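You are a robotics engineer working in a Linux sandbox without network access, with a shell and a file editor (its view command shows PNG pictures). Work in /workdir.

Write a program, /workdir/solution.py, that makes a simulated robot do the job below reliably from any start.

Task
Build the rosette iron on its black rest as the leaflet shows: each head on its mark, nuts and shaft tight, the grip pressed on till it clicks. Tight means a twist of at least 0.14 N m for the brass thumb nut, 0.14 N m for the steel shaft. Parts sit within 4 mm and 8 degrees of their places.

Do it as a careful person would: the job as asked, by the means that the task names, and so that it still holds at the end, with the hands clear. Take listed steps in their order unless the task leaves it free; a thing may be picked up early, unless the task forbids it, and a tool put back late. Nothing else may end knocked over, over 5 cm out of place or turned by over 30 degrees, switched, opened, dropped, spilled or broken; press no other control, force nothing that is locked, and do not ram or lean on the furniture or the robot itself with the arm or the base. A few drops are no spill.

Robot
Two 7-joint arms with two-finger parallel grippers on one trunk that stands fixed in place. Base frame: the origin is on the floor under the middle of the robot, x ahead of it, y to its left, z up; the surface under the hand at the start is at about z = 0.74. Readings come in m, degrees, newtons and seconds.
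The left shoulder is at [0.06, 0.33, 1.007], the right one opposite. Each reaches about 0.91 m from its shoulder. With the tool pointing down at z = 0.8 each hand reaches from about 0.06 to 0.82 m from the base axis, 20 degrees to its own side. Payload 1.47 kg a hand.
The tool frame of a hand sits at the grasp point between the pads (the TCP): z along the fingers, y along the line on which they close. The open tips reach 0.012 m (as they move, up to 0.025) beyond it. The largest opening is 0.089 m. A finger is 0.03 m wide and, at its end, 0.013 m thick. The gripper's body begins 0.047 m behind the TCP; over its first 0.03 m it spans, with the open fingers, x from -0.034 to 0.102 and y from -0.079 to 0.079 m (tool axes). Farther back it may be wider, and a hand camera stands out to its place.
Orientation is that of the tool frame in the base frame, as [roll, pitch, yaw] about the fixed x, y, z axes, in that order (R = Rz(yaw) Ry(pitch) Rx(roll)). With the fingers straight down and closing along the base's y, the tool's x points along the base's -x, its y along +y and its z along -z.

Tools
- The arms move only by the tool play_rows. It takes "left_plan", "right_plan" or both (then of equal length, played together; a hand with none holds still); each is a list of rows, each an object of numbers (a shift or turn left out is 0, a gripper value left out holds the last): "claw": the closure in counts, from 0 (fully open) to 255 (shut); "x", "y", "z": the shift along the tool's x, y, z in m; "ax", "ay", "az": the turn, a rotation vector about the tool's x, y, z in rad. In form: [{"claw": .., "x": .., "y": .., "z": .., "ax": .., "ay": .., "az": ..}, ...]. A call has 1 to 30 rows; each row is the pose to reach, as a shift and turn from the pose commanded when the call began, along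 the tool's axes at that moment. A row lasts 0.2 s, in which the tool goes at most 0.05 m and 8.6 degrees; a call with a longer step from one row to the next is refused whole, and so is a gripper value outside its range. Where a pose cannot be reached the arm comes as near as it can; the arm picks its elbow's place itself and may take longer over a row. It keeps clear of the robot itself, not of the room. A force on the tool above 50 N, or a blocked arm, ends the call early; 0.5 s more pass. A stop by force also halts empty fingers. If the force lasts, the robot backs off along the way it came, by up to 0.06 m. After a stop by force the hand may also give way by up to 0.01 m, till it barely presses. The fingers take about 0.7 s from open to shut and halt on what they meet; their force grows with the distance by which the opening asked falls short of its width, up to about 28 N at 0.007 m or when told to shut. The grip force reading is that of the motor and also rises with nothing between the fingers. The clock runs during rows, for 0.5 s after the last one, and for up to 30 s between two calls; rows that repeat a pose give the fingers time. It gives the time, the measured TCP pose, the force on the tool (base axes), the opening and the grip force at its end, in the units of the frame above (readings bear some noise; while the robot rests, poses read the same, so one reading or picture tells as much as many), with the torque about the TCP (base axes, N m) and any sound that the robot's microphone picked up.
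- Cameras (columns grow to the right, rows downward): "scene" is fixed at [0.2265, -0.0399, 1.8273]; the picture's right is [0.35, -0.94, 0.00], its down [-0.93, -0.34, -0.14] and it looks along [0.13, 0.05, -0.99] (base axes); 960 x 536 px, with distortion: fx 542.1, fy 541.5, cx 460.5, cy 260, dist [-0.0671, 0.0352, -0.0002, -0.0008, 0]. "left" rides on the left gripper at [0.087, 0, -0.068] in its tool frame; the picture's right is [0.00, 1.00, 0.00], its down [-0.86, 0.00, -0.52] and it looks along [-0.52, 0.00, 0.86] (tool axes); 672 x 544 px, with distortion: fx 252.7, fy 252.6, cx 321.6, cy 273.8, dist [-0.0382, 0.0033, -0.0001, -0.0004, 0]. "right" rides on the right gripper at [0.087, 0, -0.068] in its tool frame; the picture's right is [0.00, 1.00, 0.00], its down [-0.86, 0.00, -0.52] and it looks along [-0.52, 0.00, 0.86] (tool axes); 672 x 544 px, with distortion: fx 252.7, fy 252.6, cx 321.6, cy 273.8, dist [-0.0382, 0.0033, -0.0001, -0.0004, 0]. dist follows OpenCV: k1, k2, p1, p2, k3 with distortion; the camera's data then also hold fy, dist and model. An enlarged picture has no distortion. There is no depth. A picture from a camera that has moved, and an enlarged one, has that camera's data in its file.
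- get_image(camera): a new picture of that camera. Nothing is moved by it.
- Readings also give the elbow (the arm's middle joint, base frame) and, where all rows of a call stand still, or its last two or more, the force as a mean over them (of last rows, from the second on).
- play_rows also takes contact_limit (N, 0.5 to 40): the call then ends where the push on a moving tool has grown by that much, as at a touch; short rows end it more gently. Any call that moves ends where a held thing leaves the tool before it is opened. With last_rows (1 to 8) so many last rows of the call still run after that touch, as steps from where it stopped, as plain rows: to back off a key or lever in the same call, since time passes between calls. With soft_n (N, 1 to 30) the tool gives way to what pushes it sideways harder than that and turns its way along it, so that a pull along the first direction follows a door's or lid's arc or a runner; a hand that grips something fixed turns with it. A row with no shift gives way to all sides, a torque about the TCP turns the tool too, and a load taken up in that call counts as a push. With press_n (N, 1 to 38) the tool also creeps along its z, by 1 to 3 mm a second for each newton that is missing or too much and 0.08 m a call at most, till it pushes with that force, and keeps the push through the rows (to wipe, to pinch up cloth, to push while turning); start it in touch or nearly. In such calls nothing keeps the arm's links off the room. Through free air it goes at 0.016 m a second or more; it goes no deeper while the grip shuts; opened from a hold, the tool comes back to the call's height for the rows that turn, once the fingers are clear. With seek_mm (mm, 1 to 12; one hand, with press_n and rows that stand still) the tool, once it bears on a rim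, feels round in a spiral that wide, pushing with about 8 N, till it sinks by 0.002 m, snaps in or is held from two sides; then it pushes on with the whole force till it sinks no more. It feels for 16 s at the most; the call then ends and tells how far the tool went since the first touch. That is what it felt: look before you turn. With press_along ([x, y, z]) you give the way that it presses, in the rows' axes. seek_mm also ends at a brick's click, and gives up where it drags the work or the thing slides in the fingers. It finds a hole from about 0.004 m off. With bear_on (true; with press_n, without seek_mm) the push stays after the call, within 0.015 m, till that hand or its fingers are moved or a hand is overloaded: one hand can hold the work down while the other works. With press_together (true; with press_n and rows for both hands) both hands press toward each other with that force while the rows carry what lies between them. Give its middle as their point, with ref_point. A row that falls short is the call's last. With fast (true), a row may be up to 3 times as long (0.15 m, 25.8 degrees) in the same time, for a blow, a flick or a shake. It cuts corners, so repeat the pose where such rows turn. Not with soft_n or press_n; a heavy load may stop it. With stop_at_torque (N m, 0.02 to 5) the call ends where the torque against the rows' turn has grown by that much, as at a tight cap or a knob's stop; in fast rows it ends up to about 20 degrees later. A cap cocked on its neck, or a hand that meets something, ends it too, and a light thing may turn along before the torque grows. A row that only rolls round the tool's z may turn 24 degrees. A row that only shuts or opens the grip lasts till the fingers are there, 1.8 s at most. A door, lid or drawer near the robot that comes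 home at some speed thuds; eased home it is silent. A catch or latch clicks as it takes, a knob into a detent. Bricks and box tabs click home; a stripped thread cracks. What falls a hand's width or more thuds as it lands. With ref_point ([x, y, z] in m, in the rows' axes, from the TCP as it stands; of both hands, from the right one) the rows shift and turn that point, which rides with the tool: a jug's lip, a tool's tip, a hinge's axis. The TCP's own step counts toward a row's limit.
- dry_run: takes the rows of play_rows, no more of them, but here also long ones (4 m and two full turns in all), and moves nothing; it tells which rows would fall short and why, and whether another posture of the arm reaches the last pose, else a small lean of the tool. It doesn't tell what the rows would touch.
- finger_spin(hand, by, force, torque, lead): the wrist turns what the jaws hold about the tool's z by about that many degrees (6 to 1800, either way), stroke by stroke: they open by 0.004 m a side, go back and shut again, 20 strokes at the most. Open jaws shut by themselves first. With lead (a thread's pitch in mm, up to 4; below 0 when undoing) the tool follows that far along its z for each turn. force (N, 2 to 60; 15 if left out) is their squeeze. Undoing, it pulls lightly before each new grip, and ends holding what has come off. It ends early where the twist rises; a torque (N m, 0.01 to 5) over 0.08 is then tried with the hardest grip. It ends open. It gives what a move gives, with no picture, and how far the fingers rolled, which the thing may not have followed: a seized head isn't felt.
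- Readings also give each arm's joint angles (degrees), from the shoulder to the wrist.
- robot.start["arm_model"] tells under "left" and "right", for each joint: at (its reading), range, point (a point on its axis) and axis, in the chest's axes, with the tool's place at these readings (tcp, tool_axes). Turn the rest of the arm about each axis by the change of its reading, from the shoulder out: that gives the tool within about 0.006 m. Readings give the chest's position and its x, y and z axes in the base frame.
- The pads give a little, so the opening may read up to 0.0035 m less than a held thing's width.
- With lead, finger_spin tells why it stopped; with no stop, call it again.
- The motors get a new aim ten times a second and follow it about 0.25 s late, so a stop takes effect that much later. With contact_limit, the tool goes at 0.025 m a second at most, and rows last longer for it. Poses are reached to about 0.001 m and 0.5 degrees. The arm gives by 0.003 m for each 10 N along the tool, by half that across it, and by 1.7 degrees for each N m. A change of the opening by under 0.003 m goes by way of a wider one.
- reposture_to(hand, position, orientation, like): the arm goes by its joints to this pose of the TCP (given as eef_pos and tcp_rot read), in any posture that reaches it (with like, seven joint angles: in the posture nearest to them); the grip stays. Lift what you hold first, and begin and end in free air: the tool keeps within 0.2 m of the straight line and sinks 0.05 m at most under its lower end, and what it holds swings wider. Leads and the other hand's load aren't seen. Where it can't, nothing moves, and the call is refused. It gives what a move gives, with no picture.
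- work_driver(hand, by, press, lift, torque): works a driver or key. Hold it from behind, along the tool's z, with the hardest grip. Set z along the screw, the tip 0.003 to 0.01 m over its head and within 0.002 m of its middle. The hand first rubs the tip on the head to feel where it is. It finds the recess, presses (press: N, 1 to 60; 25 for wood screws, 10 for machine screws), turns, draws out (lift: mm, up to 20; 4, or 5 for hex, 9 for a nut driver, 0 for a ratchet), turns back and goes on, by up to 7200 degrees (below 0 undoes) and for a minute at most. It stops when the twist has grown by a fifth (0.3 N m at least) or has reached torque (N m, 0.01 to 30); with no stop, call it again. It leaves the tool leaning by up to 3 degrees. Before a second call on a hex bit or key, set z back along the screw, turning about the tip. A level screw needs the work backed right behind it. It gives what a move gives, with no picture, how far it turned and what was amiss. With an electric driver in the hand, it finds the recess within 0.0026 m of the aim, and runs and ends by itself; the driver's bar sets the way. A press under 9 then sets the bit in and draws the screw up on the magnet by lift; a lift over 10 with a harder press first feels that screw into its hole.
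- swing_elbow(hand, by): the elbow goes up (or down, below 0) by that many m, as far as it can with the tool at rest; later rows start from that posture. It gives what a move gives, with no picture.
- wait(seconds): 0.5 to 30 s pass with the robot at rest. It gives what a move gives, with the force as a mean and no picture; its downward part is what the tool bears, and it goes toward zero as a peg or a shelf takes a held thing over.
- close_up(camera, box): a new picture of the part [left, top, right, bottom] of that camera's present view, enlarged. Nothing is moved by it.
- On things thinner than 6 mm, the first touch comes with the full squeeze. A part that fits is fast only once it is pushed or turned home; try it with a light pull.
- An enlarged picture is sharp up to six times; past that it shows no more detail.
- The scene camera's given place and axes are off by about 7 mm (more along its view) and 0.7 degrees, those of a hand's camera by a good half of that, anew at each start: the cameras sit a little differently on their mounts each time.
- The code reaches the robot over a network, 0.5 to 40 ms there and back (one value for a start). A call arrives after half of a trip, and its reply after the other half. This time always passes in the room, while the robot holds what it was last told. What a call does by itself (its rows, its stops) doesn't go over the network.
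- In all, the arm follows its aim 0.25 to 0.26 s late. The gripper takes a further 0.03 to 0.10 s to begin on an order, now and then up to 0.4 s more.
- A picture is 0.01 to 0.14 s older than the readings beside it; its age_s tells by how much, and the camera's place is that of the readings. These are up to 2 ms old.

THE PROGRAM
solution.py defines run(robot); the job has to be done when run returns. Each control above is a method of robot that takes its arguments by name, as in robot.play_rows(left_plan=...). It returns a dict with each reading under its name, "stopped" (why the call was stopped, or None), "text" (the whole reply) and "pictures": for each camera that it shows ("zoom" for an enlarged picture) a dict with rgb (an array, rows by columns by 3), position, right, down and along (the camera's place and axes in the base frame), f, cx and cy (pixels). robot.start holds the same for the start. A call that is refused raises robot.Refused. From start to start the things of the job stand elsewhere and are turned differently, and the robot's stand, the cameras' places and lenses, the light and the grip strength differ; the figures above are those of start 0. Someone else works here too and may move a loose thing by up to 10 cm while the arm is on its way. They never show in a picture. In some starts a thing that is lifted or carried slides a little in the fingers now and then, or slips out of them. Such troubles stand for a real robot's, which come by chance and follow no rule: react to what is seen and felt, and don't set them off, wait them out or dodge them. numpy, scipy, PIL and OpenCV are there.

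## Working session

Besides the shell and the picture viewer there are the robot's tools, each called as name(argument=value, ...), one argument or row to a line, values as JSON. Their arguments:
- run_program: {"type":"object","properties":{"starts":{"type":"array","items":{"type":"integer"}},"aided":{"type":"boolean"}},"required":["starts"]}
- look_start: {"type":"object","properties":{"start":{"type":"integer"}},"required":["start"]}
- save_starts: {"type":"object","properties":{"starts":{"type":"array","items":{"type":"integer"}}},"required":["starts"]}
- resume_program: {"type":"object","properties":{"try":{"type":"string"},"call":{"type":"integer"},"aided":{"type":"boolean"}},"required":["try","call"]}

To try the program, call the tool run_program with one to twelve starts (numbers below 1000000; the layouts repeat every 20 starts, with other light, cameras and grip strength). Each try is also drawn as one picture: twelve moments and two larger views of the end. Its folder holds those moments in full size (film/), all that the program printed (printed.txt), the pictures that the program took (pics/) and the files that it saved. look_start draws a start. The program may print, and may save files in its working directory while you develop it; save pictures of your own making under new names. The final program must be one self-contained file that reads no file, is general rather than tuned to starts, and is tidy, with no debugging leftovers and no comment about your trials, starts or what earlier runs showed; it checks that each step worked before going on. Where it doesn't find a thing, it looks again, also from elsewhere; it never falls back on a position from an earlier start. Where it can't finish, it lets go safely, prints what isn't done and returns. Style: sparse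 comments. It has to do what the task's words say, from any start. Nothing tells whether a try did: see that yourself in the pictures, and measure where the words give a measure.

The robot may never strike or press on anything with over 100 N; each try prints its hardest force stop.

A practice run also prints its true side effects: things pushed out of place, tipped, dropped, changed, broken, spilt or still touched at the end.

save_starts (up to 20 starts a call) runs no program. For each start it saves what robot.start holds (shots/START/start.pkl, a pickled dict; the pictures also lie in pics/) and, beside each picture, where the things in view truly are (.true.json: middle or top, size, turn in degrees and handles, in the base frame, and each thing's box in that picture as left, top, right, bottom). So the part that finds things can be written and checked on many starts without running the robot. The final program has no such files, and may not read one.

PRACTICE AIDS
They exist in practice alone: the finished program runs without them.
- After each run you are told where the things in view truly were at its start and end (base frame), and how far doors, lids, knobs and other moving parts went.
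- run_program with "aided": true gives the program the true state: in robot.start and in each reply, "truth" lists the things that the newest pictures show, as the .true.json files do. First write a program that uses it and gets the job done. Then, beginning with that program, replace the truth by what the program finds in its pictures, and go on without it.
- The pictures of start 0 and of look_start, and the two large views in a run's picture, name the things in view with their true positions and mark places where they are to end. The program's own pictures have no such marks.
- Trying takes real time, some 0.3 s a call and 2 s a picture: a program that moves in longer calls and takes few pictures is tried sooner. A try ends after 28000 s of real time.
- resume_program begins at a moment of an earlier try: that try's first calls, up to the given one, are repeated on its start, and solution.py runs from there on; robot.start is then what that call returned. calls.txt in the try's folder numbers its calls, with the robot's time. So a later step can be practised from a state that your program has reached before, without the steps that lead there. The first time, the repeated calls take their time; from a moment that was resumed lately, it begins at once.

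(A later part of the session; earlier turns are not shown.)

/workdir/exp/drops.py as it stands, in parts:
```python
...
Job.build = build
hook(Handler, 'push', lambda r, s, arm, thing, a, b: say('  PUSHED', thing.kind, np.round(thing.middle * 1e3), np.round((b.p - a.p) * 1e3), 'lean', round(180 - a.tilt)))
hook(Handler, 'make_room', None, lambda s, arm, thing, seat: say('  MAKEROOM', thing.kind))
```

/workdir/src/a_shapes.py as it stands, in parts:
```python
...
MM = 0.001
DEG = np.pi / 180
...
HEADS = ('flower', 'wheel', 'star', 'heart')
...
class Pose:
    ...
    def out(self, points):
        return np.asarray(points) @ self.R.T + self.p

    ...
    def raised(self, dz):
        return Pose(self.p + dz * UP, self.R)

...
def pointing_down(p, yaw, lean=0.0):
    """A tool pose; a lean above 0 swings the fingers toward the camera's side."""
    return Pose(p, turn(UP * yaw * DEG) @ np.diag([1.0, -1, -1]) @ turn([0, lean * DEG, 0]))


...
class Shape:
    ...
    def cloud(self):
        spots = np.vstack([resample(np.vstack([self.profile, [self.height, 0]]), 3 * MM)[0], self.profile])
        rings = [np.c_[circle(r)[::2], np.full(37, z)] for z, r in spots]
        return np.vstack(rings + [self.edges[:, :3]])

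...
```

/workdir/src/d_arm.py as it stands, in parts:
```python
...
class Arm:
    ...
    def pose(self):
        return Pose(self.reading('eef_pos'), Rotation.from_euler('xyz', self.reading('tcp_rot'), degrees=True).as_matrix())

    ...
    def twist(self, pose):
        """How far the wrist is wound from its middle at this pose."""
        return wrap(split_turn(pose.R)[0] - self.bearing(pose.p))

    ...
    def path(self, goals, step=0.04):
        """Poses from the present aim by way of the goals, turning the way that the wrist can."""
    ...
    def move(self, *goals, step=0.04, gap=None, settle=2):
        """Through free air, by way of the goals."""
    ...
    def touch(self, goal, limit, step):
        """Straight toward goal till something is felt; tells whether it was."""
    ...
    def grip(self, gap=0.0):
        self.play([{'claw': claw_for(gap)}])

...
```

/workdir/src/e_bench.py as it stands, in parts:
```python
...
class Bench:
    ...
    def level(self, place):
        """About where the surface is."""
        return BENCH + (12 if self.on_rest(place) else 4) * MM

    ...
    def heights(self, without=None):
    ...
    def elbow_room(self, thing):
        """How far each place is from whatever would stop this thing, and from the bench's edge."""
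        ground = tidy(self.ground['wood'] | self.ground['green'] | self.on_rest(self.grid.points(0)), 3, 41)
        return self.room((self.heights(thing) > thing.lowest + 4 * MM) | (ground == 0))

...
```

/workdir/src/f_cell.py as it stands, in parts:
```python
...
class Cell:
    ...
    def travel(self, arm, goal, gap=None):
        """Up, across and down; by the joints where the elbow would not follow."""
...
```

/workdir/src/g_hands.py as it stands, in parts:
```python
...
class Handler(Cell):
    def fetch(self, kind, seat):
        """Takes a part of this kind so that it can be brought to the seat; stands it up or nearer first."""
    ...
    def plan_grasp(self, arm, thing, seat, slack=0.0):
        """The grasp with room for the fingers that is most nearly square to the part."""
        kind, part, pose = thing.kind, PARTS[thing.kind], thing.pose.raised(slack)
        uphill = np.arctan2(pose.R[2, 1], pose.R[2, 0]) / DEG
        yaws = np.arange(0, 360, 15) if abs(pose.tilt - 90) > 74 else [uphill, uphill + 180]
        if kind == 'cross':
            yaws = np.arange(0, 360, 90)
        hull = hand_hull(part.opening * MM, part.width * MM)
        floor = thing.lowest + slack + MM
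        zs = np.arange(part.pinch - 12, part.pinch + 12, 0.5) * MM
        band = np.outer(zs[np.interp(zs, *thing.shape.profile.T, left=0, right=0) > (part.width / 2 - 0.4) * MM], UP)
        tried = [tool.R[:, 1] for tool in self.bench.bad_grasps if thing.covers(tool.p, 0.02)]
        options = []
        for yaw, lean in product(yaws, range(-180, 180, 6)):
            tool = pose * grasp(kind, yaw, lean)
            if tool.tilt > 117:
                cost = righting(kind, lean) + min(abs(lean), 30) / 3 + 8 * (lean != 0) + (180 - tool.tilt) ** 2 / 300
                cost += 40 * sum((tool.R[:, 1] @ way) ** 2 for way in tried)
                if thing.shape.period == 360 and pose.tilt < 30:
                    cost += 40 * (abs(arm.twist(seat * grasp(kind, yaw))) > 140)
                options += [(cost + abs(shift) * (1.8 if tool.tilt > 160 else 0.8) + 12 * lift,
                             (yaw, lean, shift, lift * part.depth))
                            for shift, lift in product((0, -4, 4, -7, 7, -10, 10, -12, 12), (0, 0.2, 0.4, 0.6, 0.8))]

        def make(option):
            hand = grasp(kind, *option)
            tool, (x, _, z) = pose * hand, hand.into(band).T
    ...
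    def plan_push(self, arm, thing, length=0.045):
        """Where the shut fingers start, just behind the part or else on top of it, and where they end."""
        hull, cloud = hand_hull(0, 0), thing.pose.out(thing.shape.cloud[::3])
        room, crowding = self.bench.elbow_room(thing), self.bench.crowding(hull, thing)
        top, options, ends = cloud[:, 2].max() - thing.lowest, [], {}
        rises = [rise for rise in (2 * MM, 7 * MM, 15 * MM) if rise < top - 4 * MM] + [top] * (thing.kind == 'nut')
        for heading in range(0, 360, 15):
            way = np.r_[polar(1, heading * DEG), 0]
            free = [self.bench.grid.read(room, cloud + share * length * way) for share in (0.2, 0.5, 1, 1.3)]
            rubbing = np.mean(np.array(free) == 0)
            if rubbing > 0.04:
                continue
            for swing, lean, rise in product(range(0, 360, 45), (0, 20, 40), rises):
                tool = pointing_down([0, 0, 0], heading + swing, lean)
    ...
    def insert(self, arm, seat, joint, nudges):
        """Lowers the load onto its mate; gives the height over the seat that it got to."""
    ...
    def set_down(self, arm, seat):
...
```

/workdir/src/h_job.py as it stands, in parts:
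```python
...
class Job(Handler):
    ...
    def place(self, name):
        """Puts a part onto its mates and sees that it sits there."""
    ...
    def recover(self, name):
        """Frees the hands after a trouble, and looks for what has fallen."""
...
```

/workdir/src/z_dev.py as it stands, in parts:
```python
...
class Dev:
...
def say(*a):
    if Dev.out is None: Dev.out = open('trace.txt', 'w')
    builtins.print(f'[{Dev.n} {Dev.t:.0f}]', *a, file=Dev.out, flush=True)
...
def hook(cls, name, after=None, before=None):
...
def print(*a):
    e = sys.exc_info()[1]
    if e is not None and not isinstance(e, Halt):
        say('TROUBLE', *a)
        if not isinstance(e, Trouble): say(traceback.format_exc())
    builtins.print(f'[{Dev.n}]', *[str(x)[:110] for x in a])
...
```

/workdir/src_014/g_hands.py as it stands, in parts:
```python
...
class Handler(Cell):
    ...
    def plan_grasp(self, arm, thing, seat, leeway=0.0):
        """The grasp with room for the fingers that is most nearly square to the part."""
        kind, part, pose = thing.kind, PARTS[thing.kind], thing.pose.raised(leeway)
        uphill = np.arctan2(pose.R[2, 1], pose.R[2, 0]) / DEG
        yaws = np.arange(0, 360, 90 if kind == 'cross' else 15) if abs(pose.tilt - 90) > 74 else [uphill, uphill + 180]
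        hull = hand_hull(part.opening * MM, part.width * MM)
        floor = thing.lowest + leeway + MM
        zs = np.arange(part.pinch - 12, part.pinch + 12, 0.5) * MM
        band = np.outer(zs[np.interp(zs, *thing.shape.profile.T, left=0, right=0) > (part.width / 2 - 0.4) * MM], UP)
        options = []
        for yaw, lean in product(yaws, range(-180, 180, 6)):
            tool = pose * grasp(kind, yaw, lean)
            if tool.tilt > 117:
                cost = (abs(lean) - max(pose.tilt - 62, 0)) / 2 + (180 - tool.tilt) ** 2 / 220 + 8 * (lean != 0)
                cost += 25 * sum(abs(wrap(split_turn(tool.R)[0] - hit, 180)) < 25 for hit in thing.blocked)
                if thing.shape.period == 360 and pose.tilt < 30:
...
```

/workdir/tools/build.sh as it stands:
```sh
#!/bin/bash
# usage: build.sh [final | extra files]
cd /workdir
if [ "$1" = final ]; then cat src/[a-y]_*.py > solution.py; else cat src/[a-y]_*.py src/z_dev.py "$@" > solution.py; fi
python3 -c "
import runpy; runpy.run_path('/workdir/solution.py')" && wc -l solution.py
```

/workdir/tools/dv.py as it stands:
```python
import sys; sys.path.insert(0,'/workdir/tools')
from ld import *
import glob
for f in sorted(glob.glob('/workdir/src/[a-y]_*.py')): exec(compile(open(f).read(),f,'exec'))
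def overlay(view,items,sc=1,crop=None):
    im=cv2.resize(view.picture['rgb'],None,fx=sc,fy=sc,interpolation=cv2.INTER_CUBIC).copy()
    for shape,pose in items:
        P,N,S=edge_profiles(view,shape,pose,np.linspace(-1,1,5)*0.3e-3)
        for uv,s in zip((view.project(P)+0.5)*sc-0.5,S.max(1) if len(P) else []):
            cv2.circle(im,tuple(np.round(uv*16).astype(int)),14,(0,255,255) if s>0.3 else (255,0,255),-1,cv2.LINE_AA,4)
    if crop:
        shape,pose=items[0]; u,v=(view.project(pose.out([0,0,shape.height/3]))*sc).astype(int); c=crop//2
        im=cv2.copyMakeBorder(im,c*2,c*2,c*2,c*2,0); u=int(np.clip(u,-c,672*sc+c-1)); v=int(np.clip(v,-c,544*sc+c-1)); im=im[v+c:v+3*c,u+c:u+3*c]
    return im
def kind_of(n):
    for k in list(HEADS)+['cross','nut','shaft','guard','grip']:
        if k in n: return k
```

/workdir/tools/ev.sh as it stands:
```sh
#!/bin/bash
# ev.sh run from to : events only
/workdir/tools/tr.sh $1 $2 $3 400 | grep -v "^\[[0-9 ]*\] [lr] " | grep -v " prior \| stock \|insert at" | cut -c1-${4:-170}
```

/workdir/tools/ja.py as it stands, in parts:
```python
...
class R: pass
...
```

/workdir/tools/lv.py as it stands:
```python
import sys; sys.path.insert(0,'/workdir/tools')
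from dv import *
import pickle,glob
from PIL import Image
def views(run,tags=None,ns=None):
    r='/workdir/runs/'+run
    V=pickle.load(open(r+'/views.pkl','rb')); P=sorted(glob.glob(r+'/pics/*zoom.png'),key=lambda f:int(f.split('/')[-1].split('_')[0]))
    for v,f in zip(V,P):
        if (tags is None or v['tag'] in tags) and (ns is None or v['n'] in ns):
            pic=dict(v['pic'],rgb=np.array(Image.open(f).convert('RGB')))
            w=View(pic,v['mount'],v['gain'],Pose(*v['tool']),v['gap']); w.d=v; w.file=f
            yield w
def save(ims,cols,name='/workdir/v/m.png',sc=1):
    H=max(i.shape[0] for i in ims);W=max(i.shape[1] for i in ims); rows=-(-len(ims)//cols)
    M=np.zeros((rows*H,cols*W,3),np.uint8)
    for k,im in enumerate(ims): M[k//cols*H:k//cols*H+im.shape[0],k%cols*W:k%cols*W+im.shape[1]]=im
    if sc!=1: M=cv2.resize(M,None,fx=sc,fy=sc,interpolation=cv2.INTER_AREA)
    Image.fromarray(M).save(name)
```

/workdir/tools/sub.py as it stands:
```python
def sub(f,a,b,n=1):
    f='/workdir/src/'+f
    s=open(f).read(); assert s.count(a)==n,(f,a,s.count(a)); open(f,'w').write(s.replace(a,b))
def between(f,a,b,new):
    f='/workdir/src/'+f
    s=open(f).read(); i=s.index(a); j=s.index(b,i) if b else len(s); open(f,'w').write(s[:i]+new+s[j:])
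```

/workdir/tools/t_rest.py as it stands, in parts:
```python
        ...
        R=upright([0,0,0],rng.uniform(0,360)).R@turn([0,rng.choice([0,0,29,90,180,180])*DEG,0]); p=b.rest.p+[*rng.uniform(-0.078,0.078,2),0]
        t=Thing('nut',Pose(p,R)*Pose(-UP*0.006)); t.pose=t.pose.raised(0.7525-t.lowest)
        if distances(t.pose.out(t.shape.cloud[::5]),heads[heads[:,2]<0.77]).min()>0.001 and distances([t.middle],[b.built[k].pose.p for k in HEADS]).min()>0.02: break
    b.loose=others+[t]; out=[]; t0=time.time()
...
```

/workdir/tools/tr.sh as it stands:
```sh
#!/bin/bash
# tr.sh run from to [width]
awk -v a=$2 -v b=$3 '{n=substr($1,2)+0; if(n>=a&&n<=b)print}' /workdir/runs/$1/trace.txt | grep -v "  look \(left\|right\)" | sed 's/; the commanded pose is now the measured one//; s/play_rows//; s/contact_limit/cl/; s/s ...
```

View /workdir/v/m.png

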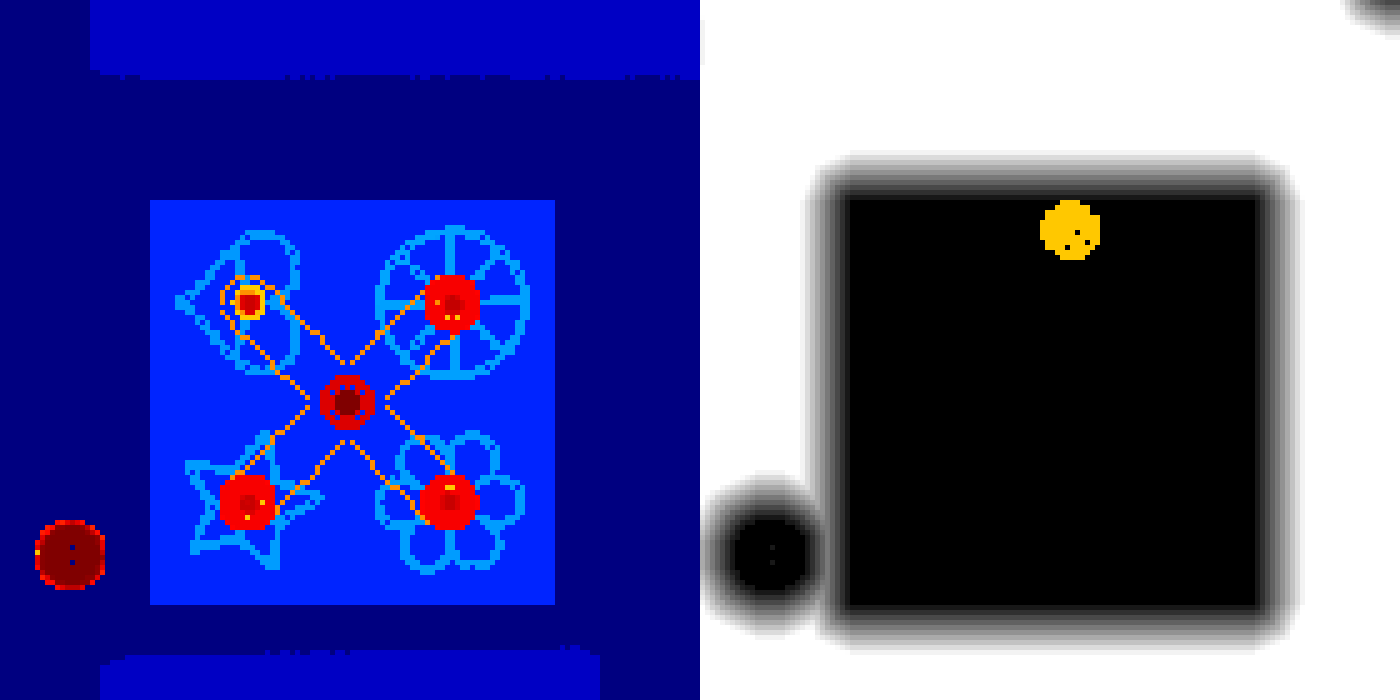

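```bash
cd /workdir; python3 - <<'E'
import sys; sys.path.insert(0,'tools')
from sub import *
sub('e_bench.py',"self.heights(thing) > thing.lowest + 4 * MM)","self.heights(thing) > max(thing.lowest, self.level(thing.middle)) + 4 * MM)")
sub('g_hands.py',"""        yaws = np.arange(0, 360, 15) if abs(pose.tilt - 90) > 74 else [uphill, uphill + 180]
        if kind == 'cross':
            yaws = np.arange(0, 360, 90)
""","""        yaws = np.arange(0, 360, 90 if kind == 'cross' else 15)
        if kind != 'cross' and abs(pose.tilt - 90) < 74:
            yaws = uphill + (yaws if kind == 'nut' and abs(pose.tilt - 90) > 50 else np.array([0, 180]))
""")
sub('g_hands.py',"""                cost += 40 * sum((tool.R[:, 1] @ way) ** 2 for way in tried)
""","""                cost += 40 * (abs(tool.R[2, 1]) + sum((tool.R[:, 1] @ way) ** 2 for way in tried))
""")
E
tools/build.sh; sed -i 's/>0.02: break/>0.02 and np.abs(t.middle-b.rest.p)[:2].max()>0.03: break/; s/0.7525-t.lowest/0.7505-t.lowest/' tools/t_rest.py; (timeout 560 python3 tools/t_rest.py 1 22 > v/r1.txt 2>&1 &  timeout 560 python3 tools/t_rest.py 2 22 > v/r2.txt 2>&1; wait); cat v/r1.txt v/r2.txt
```

```text
2119 solution.py
[  8. -68.   6.] 29 ['dragr lean 0 [-12. -46.]'] 7s
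[-56.  70.   8.] 180 [] 19s
[-74.  40.  12.] 90 [] 4s
[75. 72. 10.] 29 ['graspr lean 8'] 8s
[  3. -60.   8.] 0 ['dragr lean 40 [  0. -48.]'] 14s
[53.  1.  8.] 180 [] 14s
[-47.  77.   8.] 180 ['dragl lean 40 [-12.  46.]'] 20s
[12. 74.  8.] 0 ['graspr lean 0'] 19s
[-55.  73.   8.] 180 ['dragl lean 40 [-12.  46.]'] 22s
[-16.  69.  12.] 90 ['dragr lean 0 [12. 46.]'] 3s
[-1. 74.  8.] 0 ['graspr lean 0'] 12s
[-74.  -8.   8.] 180 ['dragr lean 20 [-48.   0.]'] 9s
[-54.   2.   8.] 180 [] 15s
[71. 71.  8.] 0 ['graspr lean 0'] 2s
[-68.  72.   8.] 180 ['dragl lean 40 [12. 46.]'] 14s
[73. -7. 12.] 90 ['dragr lean 0 [48.  0.]'] 2s
[-71. -67.   8.] 0 ['graspr lean 0'] 3s
[-59.  73.   8.] 0 ['dragl lean 40 [12. 46.]'] 31s
[ -5. -35.   8.] 180 [] 13s
[-45.  77.  12.] 90 ['dragr lean 0 [-12.  46.]'] 2s
[-12.  65.  12.] 90 ['dragr lean 0 [12. 46.]'] 2s
[ 66. -78.  10.] 29 ['graspr lean 11'] 2s
Counter({'drag': 11, 'gras': 6, 'none': 5})
[  8. -68.   6.] 29 ['dragr lean 0 [-12. -46.]'] 7s
[-5. 30.  8.] 180 [] 15s
[-7. 62. 12.] 90 ['dragr lean 0 [ 0. 48.]'] 3s
[-18.  74.   8.] 180 ['dragr lean 0 [ 0. 48.]'] 8s
[ 1. 73.  8.] 180 ['dragr lean 20 [ 0. 48.]'] 7s
[  9. -71.   8.] 0 ['graspr lean 0'] 14s
[-76.  51.   8.] 0 ['graspr lean 12'] 15s
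[-69.  75.   8.] 0 ['graspr lean 6'] 19s
[-70. -17.   8.] 0 ['dragr lean 20 [-46.  12.]'] 21s
[  4. -77.   8.] 0 ['graspr lean 0'] 12s
[ -9. -31.   8.] 180 [] 19s
[-70.  74.   8.] 180 ['dragl lean 40 [12. 46.]'] 18s
[73. 69. 12.] 90 ['dragr lean 0 [42. 24.]'] 3s
[-76.  45.   8.] 0 [] 30s
[ -4. -50.   8.] 180 ['dragr lean 40 [-12. -46.]'] 9s
[-76.  61.  10.] 29 ['dragr lean 0 [ 0. 48.]'] 8s
[76. 72.  8.] 0 ['graspr lean 0'] 2s
[ -1. -67.   8.] 0 ['dragr lean 40 [  0. -48.]'] 15s
[-69.  -4.  10.] 29 ['graspr lean 14'] 7s
[ -7. -34.   8.] 0 [] 25s
[ 7. 70.  8.] 0 ['dragr lean 20 [ 0. 48.]'] 13s
[-27.  78.   8.] 0 ['graspr lean 0'] 10s
Counter({'drag': 11, 'gras': 7, 'none': 4})
```

```bash
cd /workdir; python3 - <<'E'
import sys; sys.path.insert(0,'tools')
from sub import *
sub('g_hands.py',"top, options, ends = cloud[:, 2].max() - thing.lowest, [], {}","top, options, ends = cloud[:, 2].max() - thing.lowest + 2 * MM, [], {}")
sub('g_hands.py',"if rise < top - 4 * MM]","if rise < top - 6 * MM]")
E
cat > exp/onrest.py <<'E'

# experiment: drop a nut onto the rest again and again and get it back
def build(self):
    rng = np.random.default_rng(int(abs(self.robot.start['right_eef_pos'][0]) * 1e4 + abs(self.robot.start['left_eef_pos'][1]) * 1e8))
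    for name in HEADS + ('cross',):
        for attempt in range(5):
            try:
                self.recover(name); self.place(name); break
            except Exception as e: print(f'{name}: {e}')
    name = 'star nut'
    spots = [(4, -62), (60, 2), (-60, -3), (-3, 60), (-20, -70), (0, -45), (70, -18)]
    for i in range(len(spots) + 1):
        t0, n0 = Dev.t, Dev.n
        for attempt in range(6):
            try:
                self.recover(name)
                seat = self.seat(name, self.arms[0])
                arm = self.fetch('nut', seat)
                say('GOT', i, 'attempts', attempt + 1, f't {Dev.t - t0:.0f} calls {Dev.n - n0}', 'from', np.round((arm.source - self.bench.rest.p) * 1e3))
                if i == len(spots): self.set_down(arm, seat); break
                p = self.bench.rest.out(np.r_[spots[i], 0] * MM)
                yaw = np.arctan2(spots[i][1], spots[i][0]) / DEG + 90
                goal = min((pointing_down([*p[:2], 0.806], yaw + k) for k in (0, 180)), key=lambda g: abs(arm.twist(g)))
                self.travel(arm, goal.raised(0.05)); arm.touch(goal, 3, 4 * MM)
                load, arm.load = arm.load, None
                arm.grip(0.03); arm.move(goal.raised(0.06)); arm.load = load
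                say('DROP', spots[i])
                break
            except Exception as e:
                print(f'nut: {e}')
                if isinstance(e, Lost): say('GAVEUP lost'); return []
        else:
            say('GAVEUP'); return []
    return []
Job.build = build
Dev.cap = 4000
hook(Handler, 'push', lambda r, s, arm, thing, a, b, top: say('  PUSHED', top, thing.kind, np.round((thing.middle - s.bench.rest.p) * 1e3), round(thing.pose.tilt), np.round((b.p - a.p) * 1e3), 'lean', round(180 - a.tilt)))
hook(Handler, 'make_room', None, lambda s, arm, thing, seat: say('  MAKEROOM', thing.kind))
E
sed -i 's/lambda r, s, arm, thing, a, b: say/lambda r, s, arm, thing, a, b, top: say/' exp/drops.py; tools/build.sh exp/onrest.py
```

```text
2157 solution.py
```

run_program(
  starts=[72,64],
  aided=true,
)

```text
start 72: the program ran to its end; ended at 2388 s after 724 calls; force stops 0; side effects: none; picture: runs/025_start72/film.png
truly, at the start (base frame, m): star head middle [0.58, 0.387, 0.778], turned 60.0 degrees; heart head middle [0.368, 0.481, 0.773], turned 130.0 degrees; wheel head middle [0.384, 0.334, 0.776], turned 43.0 degrees; flower head middle [0.612, 0.19, 0.773], turned -140.0 degrees; steel cross middle [0.475, -0.155, 0.763], turned -90.0 degrees; copper splash guard middle [0.704, -0.185, 0.745], turned 102.0 degrees; brass thumb nut middle [0.6, 0.079, 0.746], turned 68.0 degrees; brass thumb nut middle [0.391, -0.318, 0.746], turned 104.0 degrees; brass thumb nut middle [0.441, -0.306, 0.746], turned 138.0 degrees; brass thumb nut middle [0.568, 0.039, 0.746], turned -93.0 degrees; steel shaft middle [0.585, -0.143, 0.799], turned -90.0 degrees; wooden grip middle [0.334, -0.162, 0.782], turned 157.0 degrees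; green silicone mat middle [0.5, 0.357, 0.742], turned -83.0 degrees; green drying board middle [0.485, -0.155, 0.759], turned -90.0 degrees; black iron rest middle [0.45, 0.09, 0.746], turned -90.0 degrees
truly, at the end (base frame, m): star head middle [0.407, 0.131, 0.782], turned 54.0 degrees; heart head middle [0.404, 0.049, 0.782], turned -91.0 degrees; wheel head middle [0.489, 0.05, 0.782], turned -1.0 degrees; flower head middle [0.489, 0.13, 0.782], turned -150.0 degrees; steel cross middle [0.448, 0.089, 0.81], turned -90.0 degrees; copper splash guard middle [0.704, -0.185, 0.745], turned 102.0 degrees; brass thumb nut middle [0.612, 0.097, 0.746], turned -111.0 degrees; brass thumb nut middle [0.447, 0.043, 0.759], turned 54.0 degrees; brass thumb nut middle [0.45, 0.162, 0.755], turned 72.0 degrees; brass thumb nut middle [0.45, 0.019, 0.755], turned -117.0 degrees; steel shaft middle [0.585, -0.143, 0.799], turned -90.0 degrees; wooden grip middle [0.334, -0.162, 0.782], turned 157.0 degrees; short mould wall middle [0.472, -0.425, 0.779], turned -90.0 degrees; yellow mould pin middle [0.546, -0.406, 0.78], turned -90.0 degrees; long mould wall middle [0.42, -0.48, 0.779], turned -90.0 degrees; yellow mould pin middle [0.546, -0.455, 0.78], turned -90.0 degrees
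[535] nut: the left hand has no room or reach there
[551] nut: the right hand has no room or reach there
[604] nut: the left hand has no room or reach there
[621] nut: the right hand has no room or reach there
[724] The iron is built.
[724] t 2388.2 calls 724 cpu 1437

start 64: the program ran to its end; ended at 2375 s after 676 calls; force stops 0; side effects: none; picture: runs/025_start64/film.png
truly, at the start (base frame, m): star head middle [0.624, 0.196, 0.773], turned 14.0 degrees; heart head middle [0.6, 0.067, 0.773], turned -81.0 degrees; wheel head middle [0.479, 0.279, 0.778], turned 101.0 degrees; flower head middle [0.443, 0.394, 0.773], turned 30.0 degrees; steel cross middle [0.508, -0.29, 0.763], turned 87.0 degrees; copper splash guard middle [0.372, -0.248, 0.753], turned -76.0 degrees; brass thumb nut middle [0.338, -0.112, 0.746], turned 22.0 degrees; brass thumb nut middle [0.631, -0.356, 0.75], turned 91.0 degrees; brass thumb nut middle [0.677, -0.273, 0.746], turned -118.0 degrees; brass thumb nut middle [0.426, -0.407, 0.746], turned 140.0 degrees; steel shaft middle [0.585, -0.243, 0.799], turned -90.0 degrees; wooden grip middle [0.421, -0.332, 0.79], turned -155.0 degrees; green silicone mat middle [0.443, 0.216, 0.742], turned -91.0 degrees; green drying board middle [0.485, -0.255, 0.759], turned -90.0 degrees; black iron rest middle [0.45, -0.01, 0.746], turned -90.0 degrees
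truly, at the end (base frame, m): star head middle [0.409, 0.033, 0.782], turned -18.0 degrees; heart head middle [0.407, -0.05, 0.782], turned -90.0 degrees; wheel head middle [0.49, -0.049, 0.782], turned 89.0 degrees; flower head middle [0.489, 0.031, 0.782], turned -30.0 degrees; steel cross middle [0.449, -0.01, 0.81], turned 92.0 degrees; copper splash guard middle [0.372, -0.248, 0.753], turned -76.0 degrees; brass thumb nut middle [0.451, -0.079, 0.757], turned 106.0 degrees; brass thumb nut middle [0.381, -0.01, 0.755], turned 148.0 degrees; brass thumb nut middle [0.52, -0.01, 0.755], turned -55.0 degrees; brass thumb nut middle [0.449, 0.077, 0.75], turned 180.0 degrees; steel shaft middle [0.585, -0.243, 0.799], turned -90.0 degrees; wooden grip middle [0.421, -0.332, 0.79], turned -155.0 degrees; short mould wall middle [0.472, -0.525, 0.779], turned -90.0 degrees; yellow mould pin middle [0.546, -0.505, 0.78], turned -90.0 degrees; long mould wall middle [0.42, -0.58, 0.779], turned -90.0 degrees; yellow mould pin middle [0.546, -0.555, 0.78], turned -90.0 degrees
[160] cross: the cross slipped
[228] nut: the nut slipped
[498] nut: the nut is not where it was
[506] nut: the nut is not where it was
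[629] nut: the left hand has no room or reach there
[645] nut: the left hand has no room or reach there
[656] nut: the fingers met something beside the nut
[673] nut: the right hand has no room or reach there
[676] The iron is built.
[676] t 2374.8 calls 676 cpu 1523
```

```bash
cd /workdir; for r in 025_start72 025_start64; do echo == $r; tools/ev.sh $r 140 800 190 | grep -v "LOST\|hold \|locate\|MAKEROOM"; done
```

```text
== 025_start72
[144 222] measure star [582.9 385. 744.6] yaw 6.3 tilt 0.0 score 0.64 ERR [ 2.9 -2. -0.4] tyaw -0.3 ttilt 0
[147 229] picked left star [-1. -0.4 46.8] yaw -0.0 tilt 180.0 lean 0
[154 241] inserted star 3.2
[159 249] inserted star 0.1
[162 253] released star [410.6 130.9 748.9] yaw 0.1 tilt 0.2 lean 1
[163 253] sits True star [0.8 0.7 0.3] yaw -0.1 tilt 0.3 ERR [ 2.4 -1.6 0. ] tyaw 0.1 ttilt 0
[163 253] DONE star cpu 41
[163 253] STEP place heart
[170 265] measure heart [364.7 477.2 739.7] yaw -139.9 tilt 0.0 score 0.68 ERR [-3.3 -3.8 -0.3] tyaw -0.1 ttilt 0
[173 272] picked left heart [-0. -0.4 45.2] yaw -165.2 tilt 179.9 lean 0
[182 291] inserted heart -0.3
[185 295] released heart [412.4 48.9 748.4] yaw -0.3 tilt 0.1 lean 0
[186 295] sits True heart [ 2.1 -0.9 0.2] yaw -0.2 tilt 0.4 ERR [ 5.3 -0.2 -0. ] tyaw 0.2 ttilt 0
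[186 295] DONE heart cpu 48
[186 295] STEP place cross
[194 310] measure cross [ 475.1 -155.4 748.2] yaw 0.0 tilt 0.0 score 0.71 ERR [ 0.1 -0.4 0.2] tyaw -0.0 ttilt 0
[197 316] picked right cross [ 1.1 0. 32.5] yaw 90.1 tilt 179.9 lean 0
[203 329] inserted cross -0.1
[206 333] released cross [451.1 89.1 794.8] yaw 0.3 tilt 0.2 lean 0
[207 333] sits True cross [ 0.6 -0.6 0.3] yaw -0.1 tilt 0.4 ERR [-0.3 -0.2 0.2] tyaw -0.1 ttilt 0
[207 333] DONE cross cpu 52
[214 346] measure nut [568.4 38.8 739.5] yaw 0.3 tilt 0.0 score 0.37 ERR [ 0.4 -0.2 -0.5] tyaw 0.0 ttilt 0
[218 361] picked left nut [-0.3 -0.4 26.8] yaw 15.0 tilt 180.0 lean 0
[218 361] GOT 0 attempts 1 t 28 calls 11 from [118. -51. -3.]
[226 374] DROP (4, -62)
[237 421] measure nut [451.8 25.6 752.3] yaw -40.2 tilt 0.0 score 0.59 ERR [-0.2 -0.4 0.3] tyaw -0.0 ttilt 6
[246 467] PUSHED True nut [ 1. -64. 10.] 0 [ 0. -48. 0.] lean 40
[257 526] measure nut [452.5 26.1 752.8] yaw -120.3 tilt 31.6 score 0.58 ERR [ 0.7 -1. -0.1] tyaw -0.0 ttilt 31
[268 569] PUSHED True nut [ 1. -67. 9.] 32 [ 0. -48. 0.] lean 0
[279 586] measure nut [600.5 79. 739.3] yaw 0.4 tilt 0.0 score 0.39 ERR [ 0.5 -0. -0.7] tyaw -0.0 ttilt 0
[284 600] picked left nut [-0.1 -0.4 27.6] yaw -30.0 tilt 179.7 lean 0
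[284 600] GOT 1 attempts 1 t 226 calls 58 from [150. -11. -3.]
[292 614] DROP (60, 2)
[305 669] measure nut [508.3 92.9 753.6] yaw -0.8 tilt 0.0 score 0.55 ERR [ 0.3 -0.1 0.6] tyaw -0.0 ttilt 0
[313 714] PUSHED True nut [58. 3. 11.] 0 [48. 0. 0.] lean 0
[320 763] measure nut [524. 92.4 749.3] yaw 40.0 tilt 0.0 score 0.44 ERR [ 0. -0.6 0.3] tyaw 0.0 ttilt 0
[325 800] picked right nut [-9.4 -0.3 30.4] yaw -45.0 tilt 179.8 lean 0
[325 800] GOT 2 attempts 1 t 186 calls 33 from [74. 3. 7.]
[331 812] DROP (-60, -3)
[347 872] measure nut [391. 76.6 753. ] yaw 79.7 tilt 0.0 score 0.59 ERR [ 1. -0.4 -0. ] tyaw -0.0 ttilt 0
[358 922] PUSHED True nut [-59. -13. 10.] 0 [-46. 12. 0.] lean 0
[366 976] measure nut [386.4 76.8 751.9] yaw 139.9 tilt 0.0 score 0.49 ERR [ 0.4 -1.2 -1.1] tyaw 0.0 ttilt 0
[375 1023] PUSHED True nut [-64. -13. 9.] 0 [-42. 24. 0.] lean 0
[381 1034] measure nut [ 441.4 -306.9 740.2] yaw -0.5 tilt 0.0 score 0.43 ERR [ 0.4 -0.9 0.2] tyaw 0.0 ttilt 0
[387 1051] picked right nut [-0.1 -0.3 25.1] yaw 60.3 tilt 179.9 lean 0
[387 1051] GOT 3 attempts 1 t 239 calls 56 from [ -9. -396. -3.]
[392 1062] DROP (-3, 60)
[407 1125] measure nut [447.8 149.9 751.9] yaw -18.2 tilt 0.0 score 0.42 ERR [ 0.8 -0.1 -1.1] tyaw -0.0 ttilt 8
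[416 1175] PUSHED True nut [-3. 60. 9.] 0 [ 0. 48. 0.] lean 40
[426 1220] measure nut [449.5 151.6 753.9] yaw 79.9 tilt 36.9 score 0.45 ERR [-0.3 -0.8 0.7] tyaw 0.0 ttilt 36
[434 1258] PUSHED True nut [-1. 66. 10.] 37 [ 0. 48. 0.] lean 0
[440 1270] measure nut [ 390.8 -318.2 739.8] yaw 59.6 tilt 0.0 score 0.55 ERR [-0.2 -0.2 -0.2] tyaw 0.0 ttilt 0
[446 1286] picked right nut [ 0.8 -0.3 28. ] yaw 30.0 tilt 179.8 lean 0
[446 1286] GOT 4 attempts 1 t 224 calls 54 from [ -60. -408. -3.]
[450 1296] DROP (-20, -70)
[464 1318] measure nut [428.7 -16.5 752. ] yaw 180.0 tilt 180.0 score 0.37 ERR [ 0.7 -0.5 0. ] tyaw -0.0 ttilt 180
[467 1335] picked left nut [-1.6 -0.4 18.5] yaw 89.8 tilt 5.8 lean 6
[474 1352] released nut [618.3 33.7 751.8] yaw -147.8 tilt 179.3 lean 6
[486 1368] measure nut [618.5 32.6 752.3] yaw -59.7 tilt 180.0 score 0.37 ERR [ 0.5 -0.4 0.3] tyaw -0.0 ttilt 180
[491 1386] picked left nut [-7.3 -0.4 17. ] yaw -44.3 tilt 54.1 lean 54
[498 1402] released nut [617.2 91.6 757.8] yaw -9.7 tilt 99.4 lean 26
[507 1415] measure nut [617.9 77.7 739.6] yaw -120.3 tilt 0.0 score 0.38 ERR [ 0.9 -0.3 -0.4] tyaw 0.0 ttilt 0
[510 1426] picked left nut [-1.5 -0.4 26. ] yaw 44.9 tilt 179.9 lean 0
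[510 1426] GOT 5 attempts 1 t 130 calls 60 from [167. -12. -3.]
[518 1440] DROP (0, -45)
[529 1489] measure nut [447.5 43.1 752.5] yaw 40.5 tilt 0.0 score 0.62 ERR [ 0.5 0.1 -0.5] tyaw -0.0 ttilt 0
[535 1551] measure nut [450.7 18.6 748.3] yaw 0.3 tilt 0.0 score 0.48 ERR [ 0.7 -0.4 -0.7] tyaw 0.0 ttilt 0
[535 1551] TROUBLE nut: the left hand has no room or reach there
[546 1637] measure nut [447.3 42.9 753.2] yaw -0.0 tilt 0.0 score 0.53 ERR [ 0.3 -0.1 0.2] tyaw 0.0 ttilt 0
[551 1691] measure nut [450.4 18.5 749. ] yaw 0.7 tilt 0.0 score 0.41 ERR [ 0.4 -0.5 -0. ] tyaw 0.0 ttilt 0
[551 1691] TROUBLE nut: the right hand has no room or reach there
[563 1767] measure nut [450.5 161.8 747.9] yaw -60.6 tilt 0.0 score 0.56 ERR [ 0.5 -0.2 -1.1] tyaw 0.0 ttilt 0
[576 1818] PUSHED True nut [ 0. 72. 5.] 0 [ 0. 48. 0.] lean 20
[582 1844] measure nut [375.7 83.3 749. ] yaw 61.1 tilt 10.0 score 0.34 ERR [ 0.2 -0.8 -1.1] tyaw -0.0 ttilt 9
[589 1882] PUSHED True nut [-75. -5. 6.] 10 [-42. 24. 0.] lean 0
[596 1920] measure nut [447.5 42.9 752.3] yaw 20.1 tilt 0.0 score 0.59 ERR [ 0.5 -0.1 -0.7] tyaw -0.0 ttilt 0
[604 1976] measure nut [450.8 18.6 748.9] yaw 0.3 tilt 0.0 score 0.48 ERR [ 0.8 -0.4 -0.1] tyaw 0.0 ttilt 0
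[604 1976] TROUBLE nut: the left hand has no room or reach there
[614 2062] measure nut [447.3 42.7 751.7] yaw -0.1 tilt 0.0 score 0.49 ERR [ 0.3 -0.3 -1.3] tyaw 0.0 ttilt 0
[621 2119] measure nut [450.3 18.5 748.3] yaw 140.3 tilt 0.0 score 0.46 ERR [ 0.3 -0.5 -0.7] tyaw -0.0 ttilt 0
[621 2119] TROUBLE nut: the right hand has no room or reach there
[625 2169] measure nut [450.3 161.3 749.4] yaw 0.2 tilt 0.0 score 0.56 ERR [ 0.3 -0.7 0.4] tyaw 0.0 ttilt 0
[634 2206] PUSHED True nut [-0. 72. 7.] 0 [ 0. 48. 0.] lean 0
[644 2223] measure nut [364.4 81.8 749.3] yaw -18.9 tilt 90.5 score 0.32 ERR [ 1. -0.7 -0.8] tyaw -0.0 ttilt 90
[655 2249] PUSHED True nut [-91. -5. 0.] 91 [-34. 34. 0.] lean 0
[661 2260] measure nut [333. 113.7 751. ] yaw 162.0 tilt 89.5 score 0.33 ERR [ 0.6 -0.6 1.1] tyaw 0.0 ttilt 90
[665 2272] picked right nut [ 5.7 -0.3 23. ] yaw 179.8 tilt 107.8 lean 18
[674 2290] released nut [594.4 89.3 746.9] yaw 128.2 tilt 40.0 lean 32
[685 2308] measure nut [596.4 86.3 739.8] yaw -39.9 tilt 0.0 score 0.41 ERR [ 1.4 -0.7 -0.2] tyaw 0.0 ttilt 0
[688 2316] picked left nut [-1.8 -0.4 25.3] yaw 14.9 tilt 180.0 lean 0
[688 2316] GOT 6 attempts 5 t 877 calls 170 from [146. -3. -3.]
[696 2330] DROP (70, -18)
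[709 2352] measure nut [548. 93.5 738. ] yaw 0.0 tilt 0.0 score 0.38 ERR [ 1. -0.5 -2. ] tyaw -0.0 ttilt 180
[712 2365] picked left nut [-10.2 -0.4 29.6] yaw 0.1 tilt 179.9 lean 0
[712 2365] GOT 7 attempts 1 t 35 calls 16 from [97. 4. -5.]
[721 2382] released nut [611.8 96.9 738. ] yaw -23.0 tilt 0.1 lean 0
== 025_start64
[141 234] inserted heart -0.1
[145 238] released heart [411.4 -50.9 748.7] yaw 0.1 tilt 0.2 lean 0
[146 238] sits True heart [ 2.3 -0.8 0.2] yaw 0.1 tilt 0.1 ERR [ 5.3 0.1 -0. ] tyaw -0.1 ttilt 0
[146 238] DONE heart cpu 43
[146 238] STEP place cross
[156 253] measure cross [ 508.5 -289.5 747.8] yaw 86.5 tilt 0.0 score 0.69 ERR [ 0.5 0.5 -0.2] tyaw 0.5 ttilt 0
[159 258] picked right cross [ 1.5 0. 31.2] yaw -89.9 tilt 180.0 lean 0
[160 261] TROUBLE cross: the cross slipped
[165 266] sits True flower [0.8 0.1 0.2] yaw -59.9 tilt 0.1 ERR [ 0.1 -0.1 0.2] tyaw -0.1 ttilt 0
[165 266] sits True wheel [0.3 0.7 0.1] yaw -0.1 tilt 0.2 ERR [0.6 0.4 0.1] tyaw 0.1 ttilt 0
[165 266] sits True star [-0.5 0.9 0.1] yaw -0.0 tilt 0.2 ERR [-0.2 -2.2 0.1] tyaw 0.0 ttilt 0
[165 266] sits True heart [ 2.5 -0.7 0.1] yaw 0.1 tilt 0.1 ERR [ 5.7 -0. 0.1] tyaw -0.1 ttilt 0
[169 300] STEP place cross
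[175 309] measure cross [ 480.2 -161.4 748.2] yaw 88.0 tilt 0.0 score 0.64 ERR [0.2 0.6 0.2] tyaw 0.0 ttilt 0
[178 314] picked right cross [-1.1 0. 34.7] yaw -90.0 tilt 180.0 lean 0
[187 329] inserted cross 12.4
[209 359] inserted cross -0.0
[211 361] released cross [449.6 -9.6 794.9] yaw 90.7 tilt 0.2 lean 12
[212 361] sits True cross [0.2 0.4 0.5] yaw 0.4 tilt 0.2 ERR [0. 0. 0.4] tyaw -0.1 ttilt 0
[212 361] DONE cross cpu 153
[221 377] measure nut [ 337.5 -112. 740.3] yaw 0.2 tilt 0.0 score 0.38 ERR [-0.5 0. 0.3] tyaw -0.0 ttilt 0
[227 393] picked left nut [-0.6 1. 28.2] yaw -59.7 tilt 180.0 lean 0
[227 393] GOT 0 attempts 1 t 32 calls 15 from [-112. -103. -2.]
[228 395] TROUBLE nut: the nut slipped
[239 410] measure nut [ 337. -110.4 739.6] yaw -79.1 tilt 0.0 score 0.37 ERR [-0. 0.6 -0.4] tyaw 0.0 ttilt 0
[245 427] picked left nut [ 1.6 1. 29.4] yaw -15.3 tilt 179.9 lean 0
[245 427] GOT 0 attempts 2 t 66 calls 33 from [-113. -101. -3.]
[249 437] DROP (4, -62)
[261 493] measure nut [457.3 -69.4 752.3] yaw -160.7 tilt 35.4 score 0.45 ERR [ 0.2 1. -0.8] tyaw -0.0 ttilt 35
[270 532] PUSHED True nut [ 4. -62. 8.] 35 [ 0. -48. 0.] lean 0
[279 588] measure nut [450.2 -76.1 762.4] yaw -179.8 tilt 162.6 score 0.57 ERR [-0.1 0.6 -0.3] tyaw 0.0 ttilt 19
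[288 623] PUSHED True nut [ 2. -66. 8.] 163 [ 0. -48. 0.] lean 20
[295 635] measure nut [ 677.6 -272.7 739.4] yaw 0.2 tilt 0.0 score 0.55 ERR [ 0.6 0.3 -0.6] tyaw -0.0 ttilt 0
[298 647] picked right nut [ 0.5 0.1 28. ] yaw 15.3 tilt 179.8 lean 0
[298 647] GOT 1 attempts 1 t 210 calls 49 from [ 228. -264. -3.]
[304 660] DROP (60, 2)
[321 719] measure nut [509.2 -7.5 753.2] yaw 40.9 tilt 0.0 score 0.60 ERR [0.2 0.5 0.2] tyaw -0.0 ttilt 0
[330 764] PUSHED True nut [59. 2. 10.] 0 [48. 0. 0.] lean 0
[339 816] measure nut [520. -9.2 748. ] yaw 41.0 tilt 0.0 score 0.49 ERR [-0. 0.8 -1. ] tyaw 0.0 ttilt 0
[346 861] PUSHED True nut [70. -0. 5.] 0 [48. 0. 0.] lean 20
[351 870] measure nut [ 627. -355. 745.1] yaw -0.1 tilt 46.5 score 0.37 ERR [ 0.4 1.1 -0.7] tyaw 0.0 ttilt 46
[356 885] picked right nut [-4.4 0.1 29.3] yaw 0.3 tilt 138.0 lean 5
[365 902] released nut [ 702.9 -380.4 742.6] yaw -4.9 tilt 8.0 lean 34
[375 915] measure nut [ 702.7 -379.9 739.8] yaw -19.5 tilt 0.0 score 0.49 ERR [ 0.7 0.1 -0.2] tyaw -0.0 ttilt 0
[378 928] picked right nut [ 1.1 0.1 30. ] yaw 15.0 tilt 179.9 lean 0
[378 928] GOT 2 attempts 1 t 268 calls 74 from [ 253. -371. -3.]
[386 943] DROP (-60, -3)
[400 1006] measure nut [381.3 -8.9 763. ] yaw 180.0 tilt 155.1 score 0.36 ERR [-1.2 0.4 -0.4] tyaw -0.0 ttilt 29
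[409 1045] PUSHED True nut [-66. 0. 9.] 155 [-46. -12. 0.] lean 0
[419 1094] measure nut [380.1 -10. 748.7] yaw -0.1 tilt 0.0 score 0.41 ERR [ 0.1 0. -0.3] tyaw 0.0 ttilt 0
[428 1140] PUSHED True nut [-70. -1. 6.] 0 [-46. -12. 0.] lean 20
[434 1150] measure nut [ 425.8 -407. 739.2] yaw -59.6 tilt 0.0 score 0.41 ERR [-0.2 -0. -0.8] tyaw 0.0 ttilt 0
[438 1161] picked right nut [-1.4 0.1 28.9] yaw -15.2 tilt 180.0 lean 0
[438 1161] GOT 3 attempts 1 t 219 calls 52 from [ -24. -398. -4.]
[446 1176] DROP (-3, 60)
[459 1237] measure nut [445.5 50.6 752.1] yaw -0.1 tilt 10.1 score 0.44 ERR [ 0.3 1.3 -1. ] tyaw -0.0 ttilt 13
[470 1281] PUSHED True nut [-4. 60. 9.] 10 [ 0. 48. 0.] lean 0
[477 1332] measure nut [450. 62.2 749.2] yaw 119.9 tilt 0.0 score 0.56 ERR [0. 1.2 0.2] tyaw 0.0 ttilt 0
[486 1377] PUSHED True nut [ 0. 71. 6.] 0 [ 0. 48. 0.] lean 0
[496 1397] measure nut [449.5 71.6 749.5] yaw 80.8 tilt 88.3 score 0.20 ERR [ 0.7 0.6 -0.3] tyaw 0.0 ttilt 90
[498 1405] TROUBLE nut: the nut is not where it was
[502 1414] measure nut [449.9 71.8 749.3] yaw 81.6 tilt 88.0 score 0.20 ERR [ 1.2 0.8 -0.5] tyaw 0.0 ttilt 90
[506 1424] TROUBLE nut: the nut is not where it was
[515 1472] measure nut [453.1 -74.1 749.7] yaw -121.6 tilt 19.5 score 0.60 ERR [-0.4 0.6 -1.6] tyaw 0.0 ttilt 19
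[527 1518] PUSHED True nut [ 2. -66. 7.] 20 [ 0. -48. 0.] lean 20
[536 1565] measure nut [519.7 -8.8 746.9] yaw 141.4 tilt 0.0 score 0.49 ERR [-0.3 1.2 -2.1] tyaw 0.0 ttilt 0
[547 1613] PUSHED True nut [70. 0. 4.] 0 [48. 0. 0.] lean 20
[554 1662] measure nut [380.4 -9.2 746.5] yaw 20.2 tilt 0.0 score 0.54 ERR [-0.6 0.8 -2.5] tyaw 0.0 ttilt 0
[563 1708] PUSHED True nut [-70. -0. 4.] 0 [-48. 0. 0.] lean 20
[571 1752] measure nut [381.1 -9.5 748.3] yaw -0.7 tilt 0.0 score 0.41 ERR [ 0.1 0.5 -0.7] tyaw -0.0 ttilt 0
[581 1803] PUSHED True nut [-69. -0. 5.] 0 [-46. -12. 0.] lean 20
[586 1848] measure nut [519.7 -9.2 748.6] yaw 0.4 tilt 0.0 score 0.51 ERR [-0.3 0.8 -0.4] tyaw -0.0 ttilt 0
[596 1896] PUSHED True nut [70. -0. 6.] 0 [48. 0. 0.] lean 20
[606 1940] measure nut [453.2 -74.9 750.5] yaw -139.8 tilt 20.1 score 0.61 ERR [-0.2 0.6 -0.9] tyaw -0.0 ttilt 19
[613 1976] PUSHED True nut [ 2. -67. 7.] 20 [ 0. -48. 0.] lean 0
[625 2034] measure nut [451.9 -76.7 750.2] yaw -139.7 tilt 15.4 score 0.59 ERR [-0.3 1.2 -1. ] tyaw 0.0 ttilt 14
[629 2090] measure nut [380.7 -9.2 746.6] yaw 20.2 tilt 0.0 score 0.49 ERR [-0.3 0.8 -2.4] tyaw -0.0 ttilt 0
[629 2090] TROUBLE nut: the left hand has no room or reach there
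[635 2145] measure nut [519.6 -8.8 748.5] yaw 80.5 tilt 0.0 score 0.57 ERR [-0.4 1.2 -0.5] tyaw -0.0 ttilt 0
[645 2194] measure nut [451.2 -76.3 748.4] yaw -135.8 tilt 14.2 score 0.64 ERR [-0.7 1.5 -2.8] tyaw 0.0 ttilt 14
[645 2194] TROUBLE nut: the left hand has no room or reach there
[653 2247] measure nut [381.3 -9.7 748.9] yaw 20.7 tilt 0.0 score 0.41 ERR [ 0.3 0.3 -0.1] tyaw -0.0 ttilt 0
[656 2270] TROUBLE nut: the fingers met something beside the nut
[663 2300] measure nut [519.8 -9.3 748.3] yaw 120.5 tilt 0.0 score 0.49 ERR [-0.2 0.7 -0.7] tyaw -0.0 ttilt 0
[673 2351] measure nut [451.2 -76.9 748.9] yaw -0.7 tilt 14.3 score 0.62 ERR [-0.6 0.9 -2.3] tyaw 0.0 ttilt 14
[673 2351] TROUBLE nut: the right hand has no room or reach there
[673 2351] GAVEUP
```

```bash
cd /workdir; python3 - <<'E'
import sys; sys.path.insert(0,'/workdir/tools')
from lv import *
ims=[v.picture['rgb'] for v in views('025_start64',None,[339,494,496,515,653,673])][:6]
save(ims,3,sc=0.8)
E
tools/tr.sh 025_start64 650 657 220
```

```text
[650 2232] stock None 0 shaft 0.586 -0.243 t0 1.24, grip 0.421 -0.330 t0 1.61, guard 0.373 -0.246 t1 1.82, nut 0.381 -0.010 t0 2.00, nut 0.519 -0.009 t0 2.00, nut 0.452 -0.078 t14 2.00
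[651 2246] r 7 [370.5 -12.8 815.6] [-180.0, -0.1, 5.1] F [-0.4, -0.2, -0.3] Mz 0.02 gap 0.036 q [13, 11, 32, 133, -10, 38, 48] 
[652 2247] r 3 [370.3 -12.8 815.4] [-180.0, 0.0, 5.1] F [0.3, -0.2, -0.1] Mz -0.02 gap 0.036 q [13, 11, 32, 133, -10, 38, 48] 
[653 2247] measure nut [381.3 -9.7 748.9] yaw 20.7 tilt 0.0 score 0.41 ERR [ 0.3 0.3 -0.1] tyaw -0.0 ttilt 0
[654 2266] r 3 [371.4 -12. 815.4] [-180.0, 0.0, 5.6] F [-1.2, 0.0, 0.0] Mz -0.01 gap 0.036 q [13, 11, 32, 133, -10, 38, 47] 
[655 2268] r 9 {'cl': 4} [374. -11.3 787.4] [-180.0, -0.1, 5.6] F [0.3, -0.9, 1.7] Mz -0.03 gap 0.036 q [15, 16, 30, 133, -14, 34, 50] stop 9 : TOUCH got
[656 2270] r 4 [371.9 -10.8 813.9] [-180.0, -0.1, 5.6] F [0.5, 0.1, -0.2] Mz 0.0 gap 0.036 q [14, 12, 32, 133, -10, 38, 48] 
[656 2270] TROUBLE nut: the fingers met something beside the nut
[657 2282] r 8 [478.9 -14. 958.8] [-180.0, 0.0, 5.6] F [-0.5, -0.2, -0.4] Mz 0.01 gap 0.036 q [10, 12, 30, 105, -7, 64, 36] 
```

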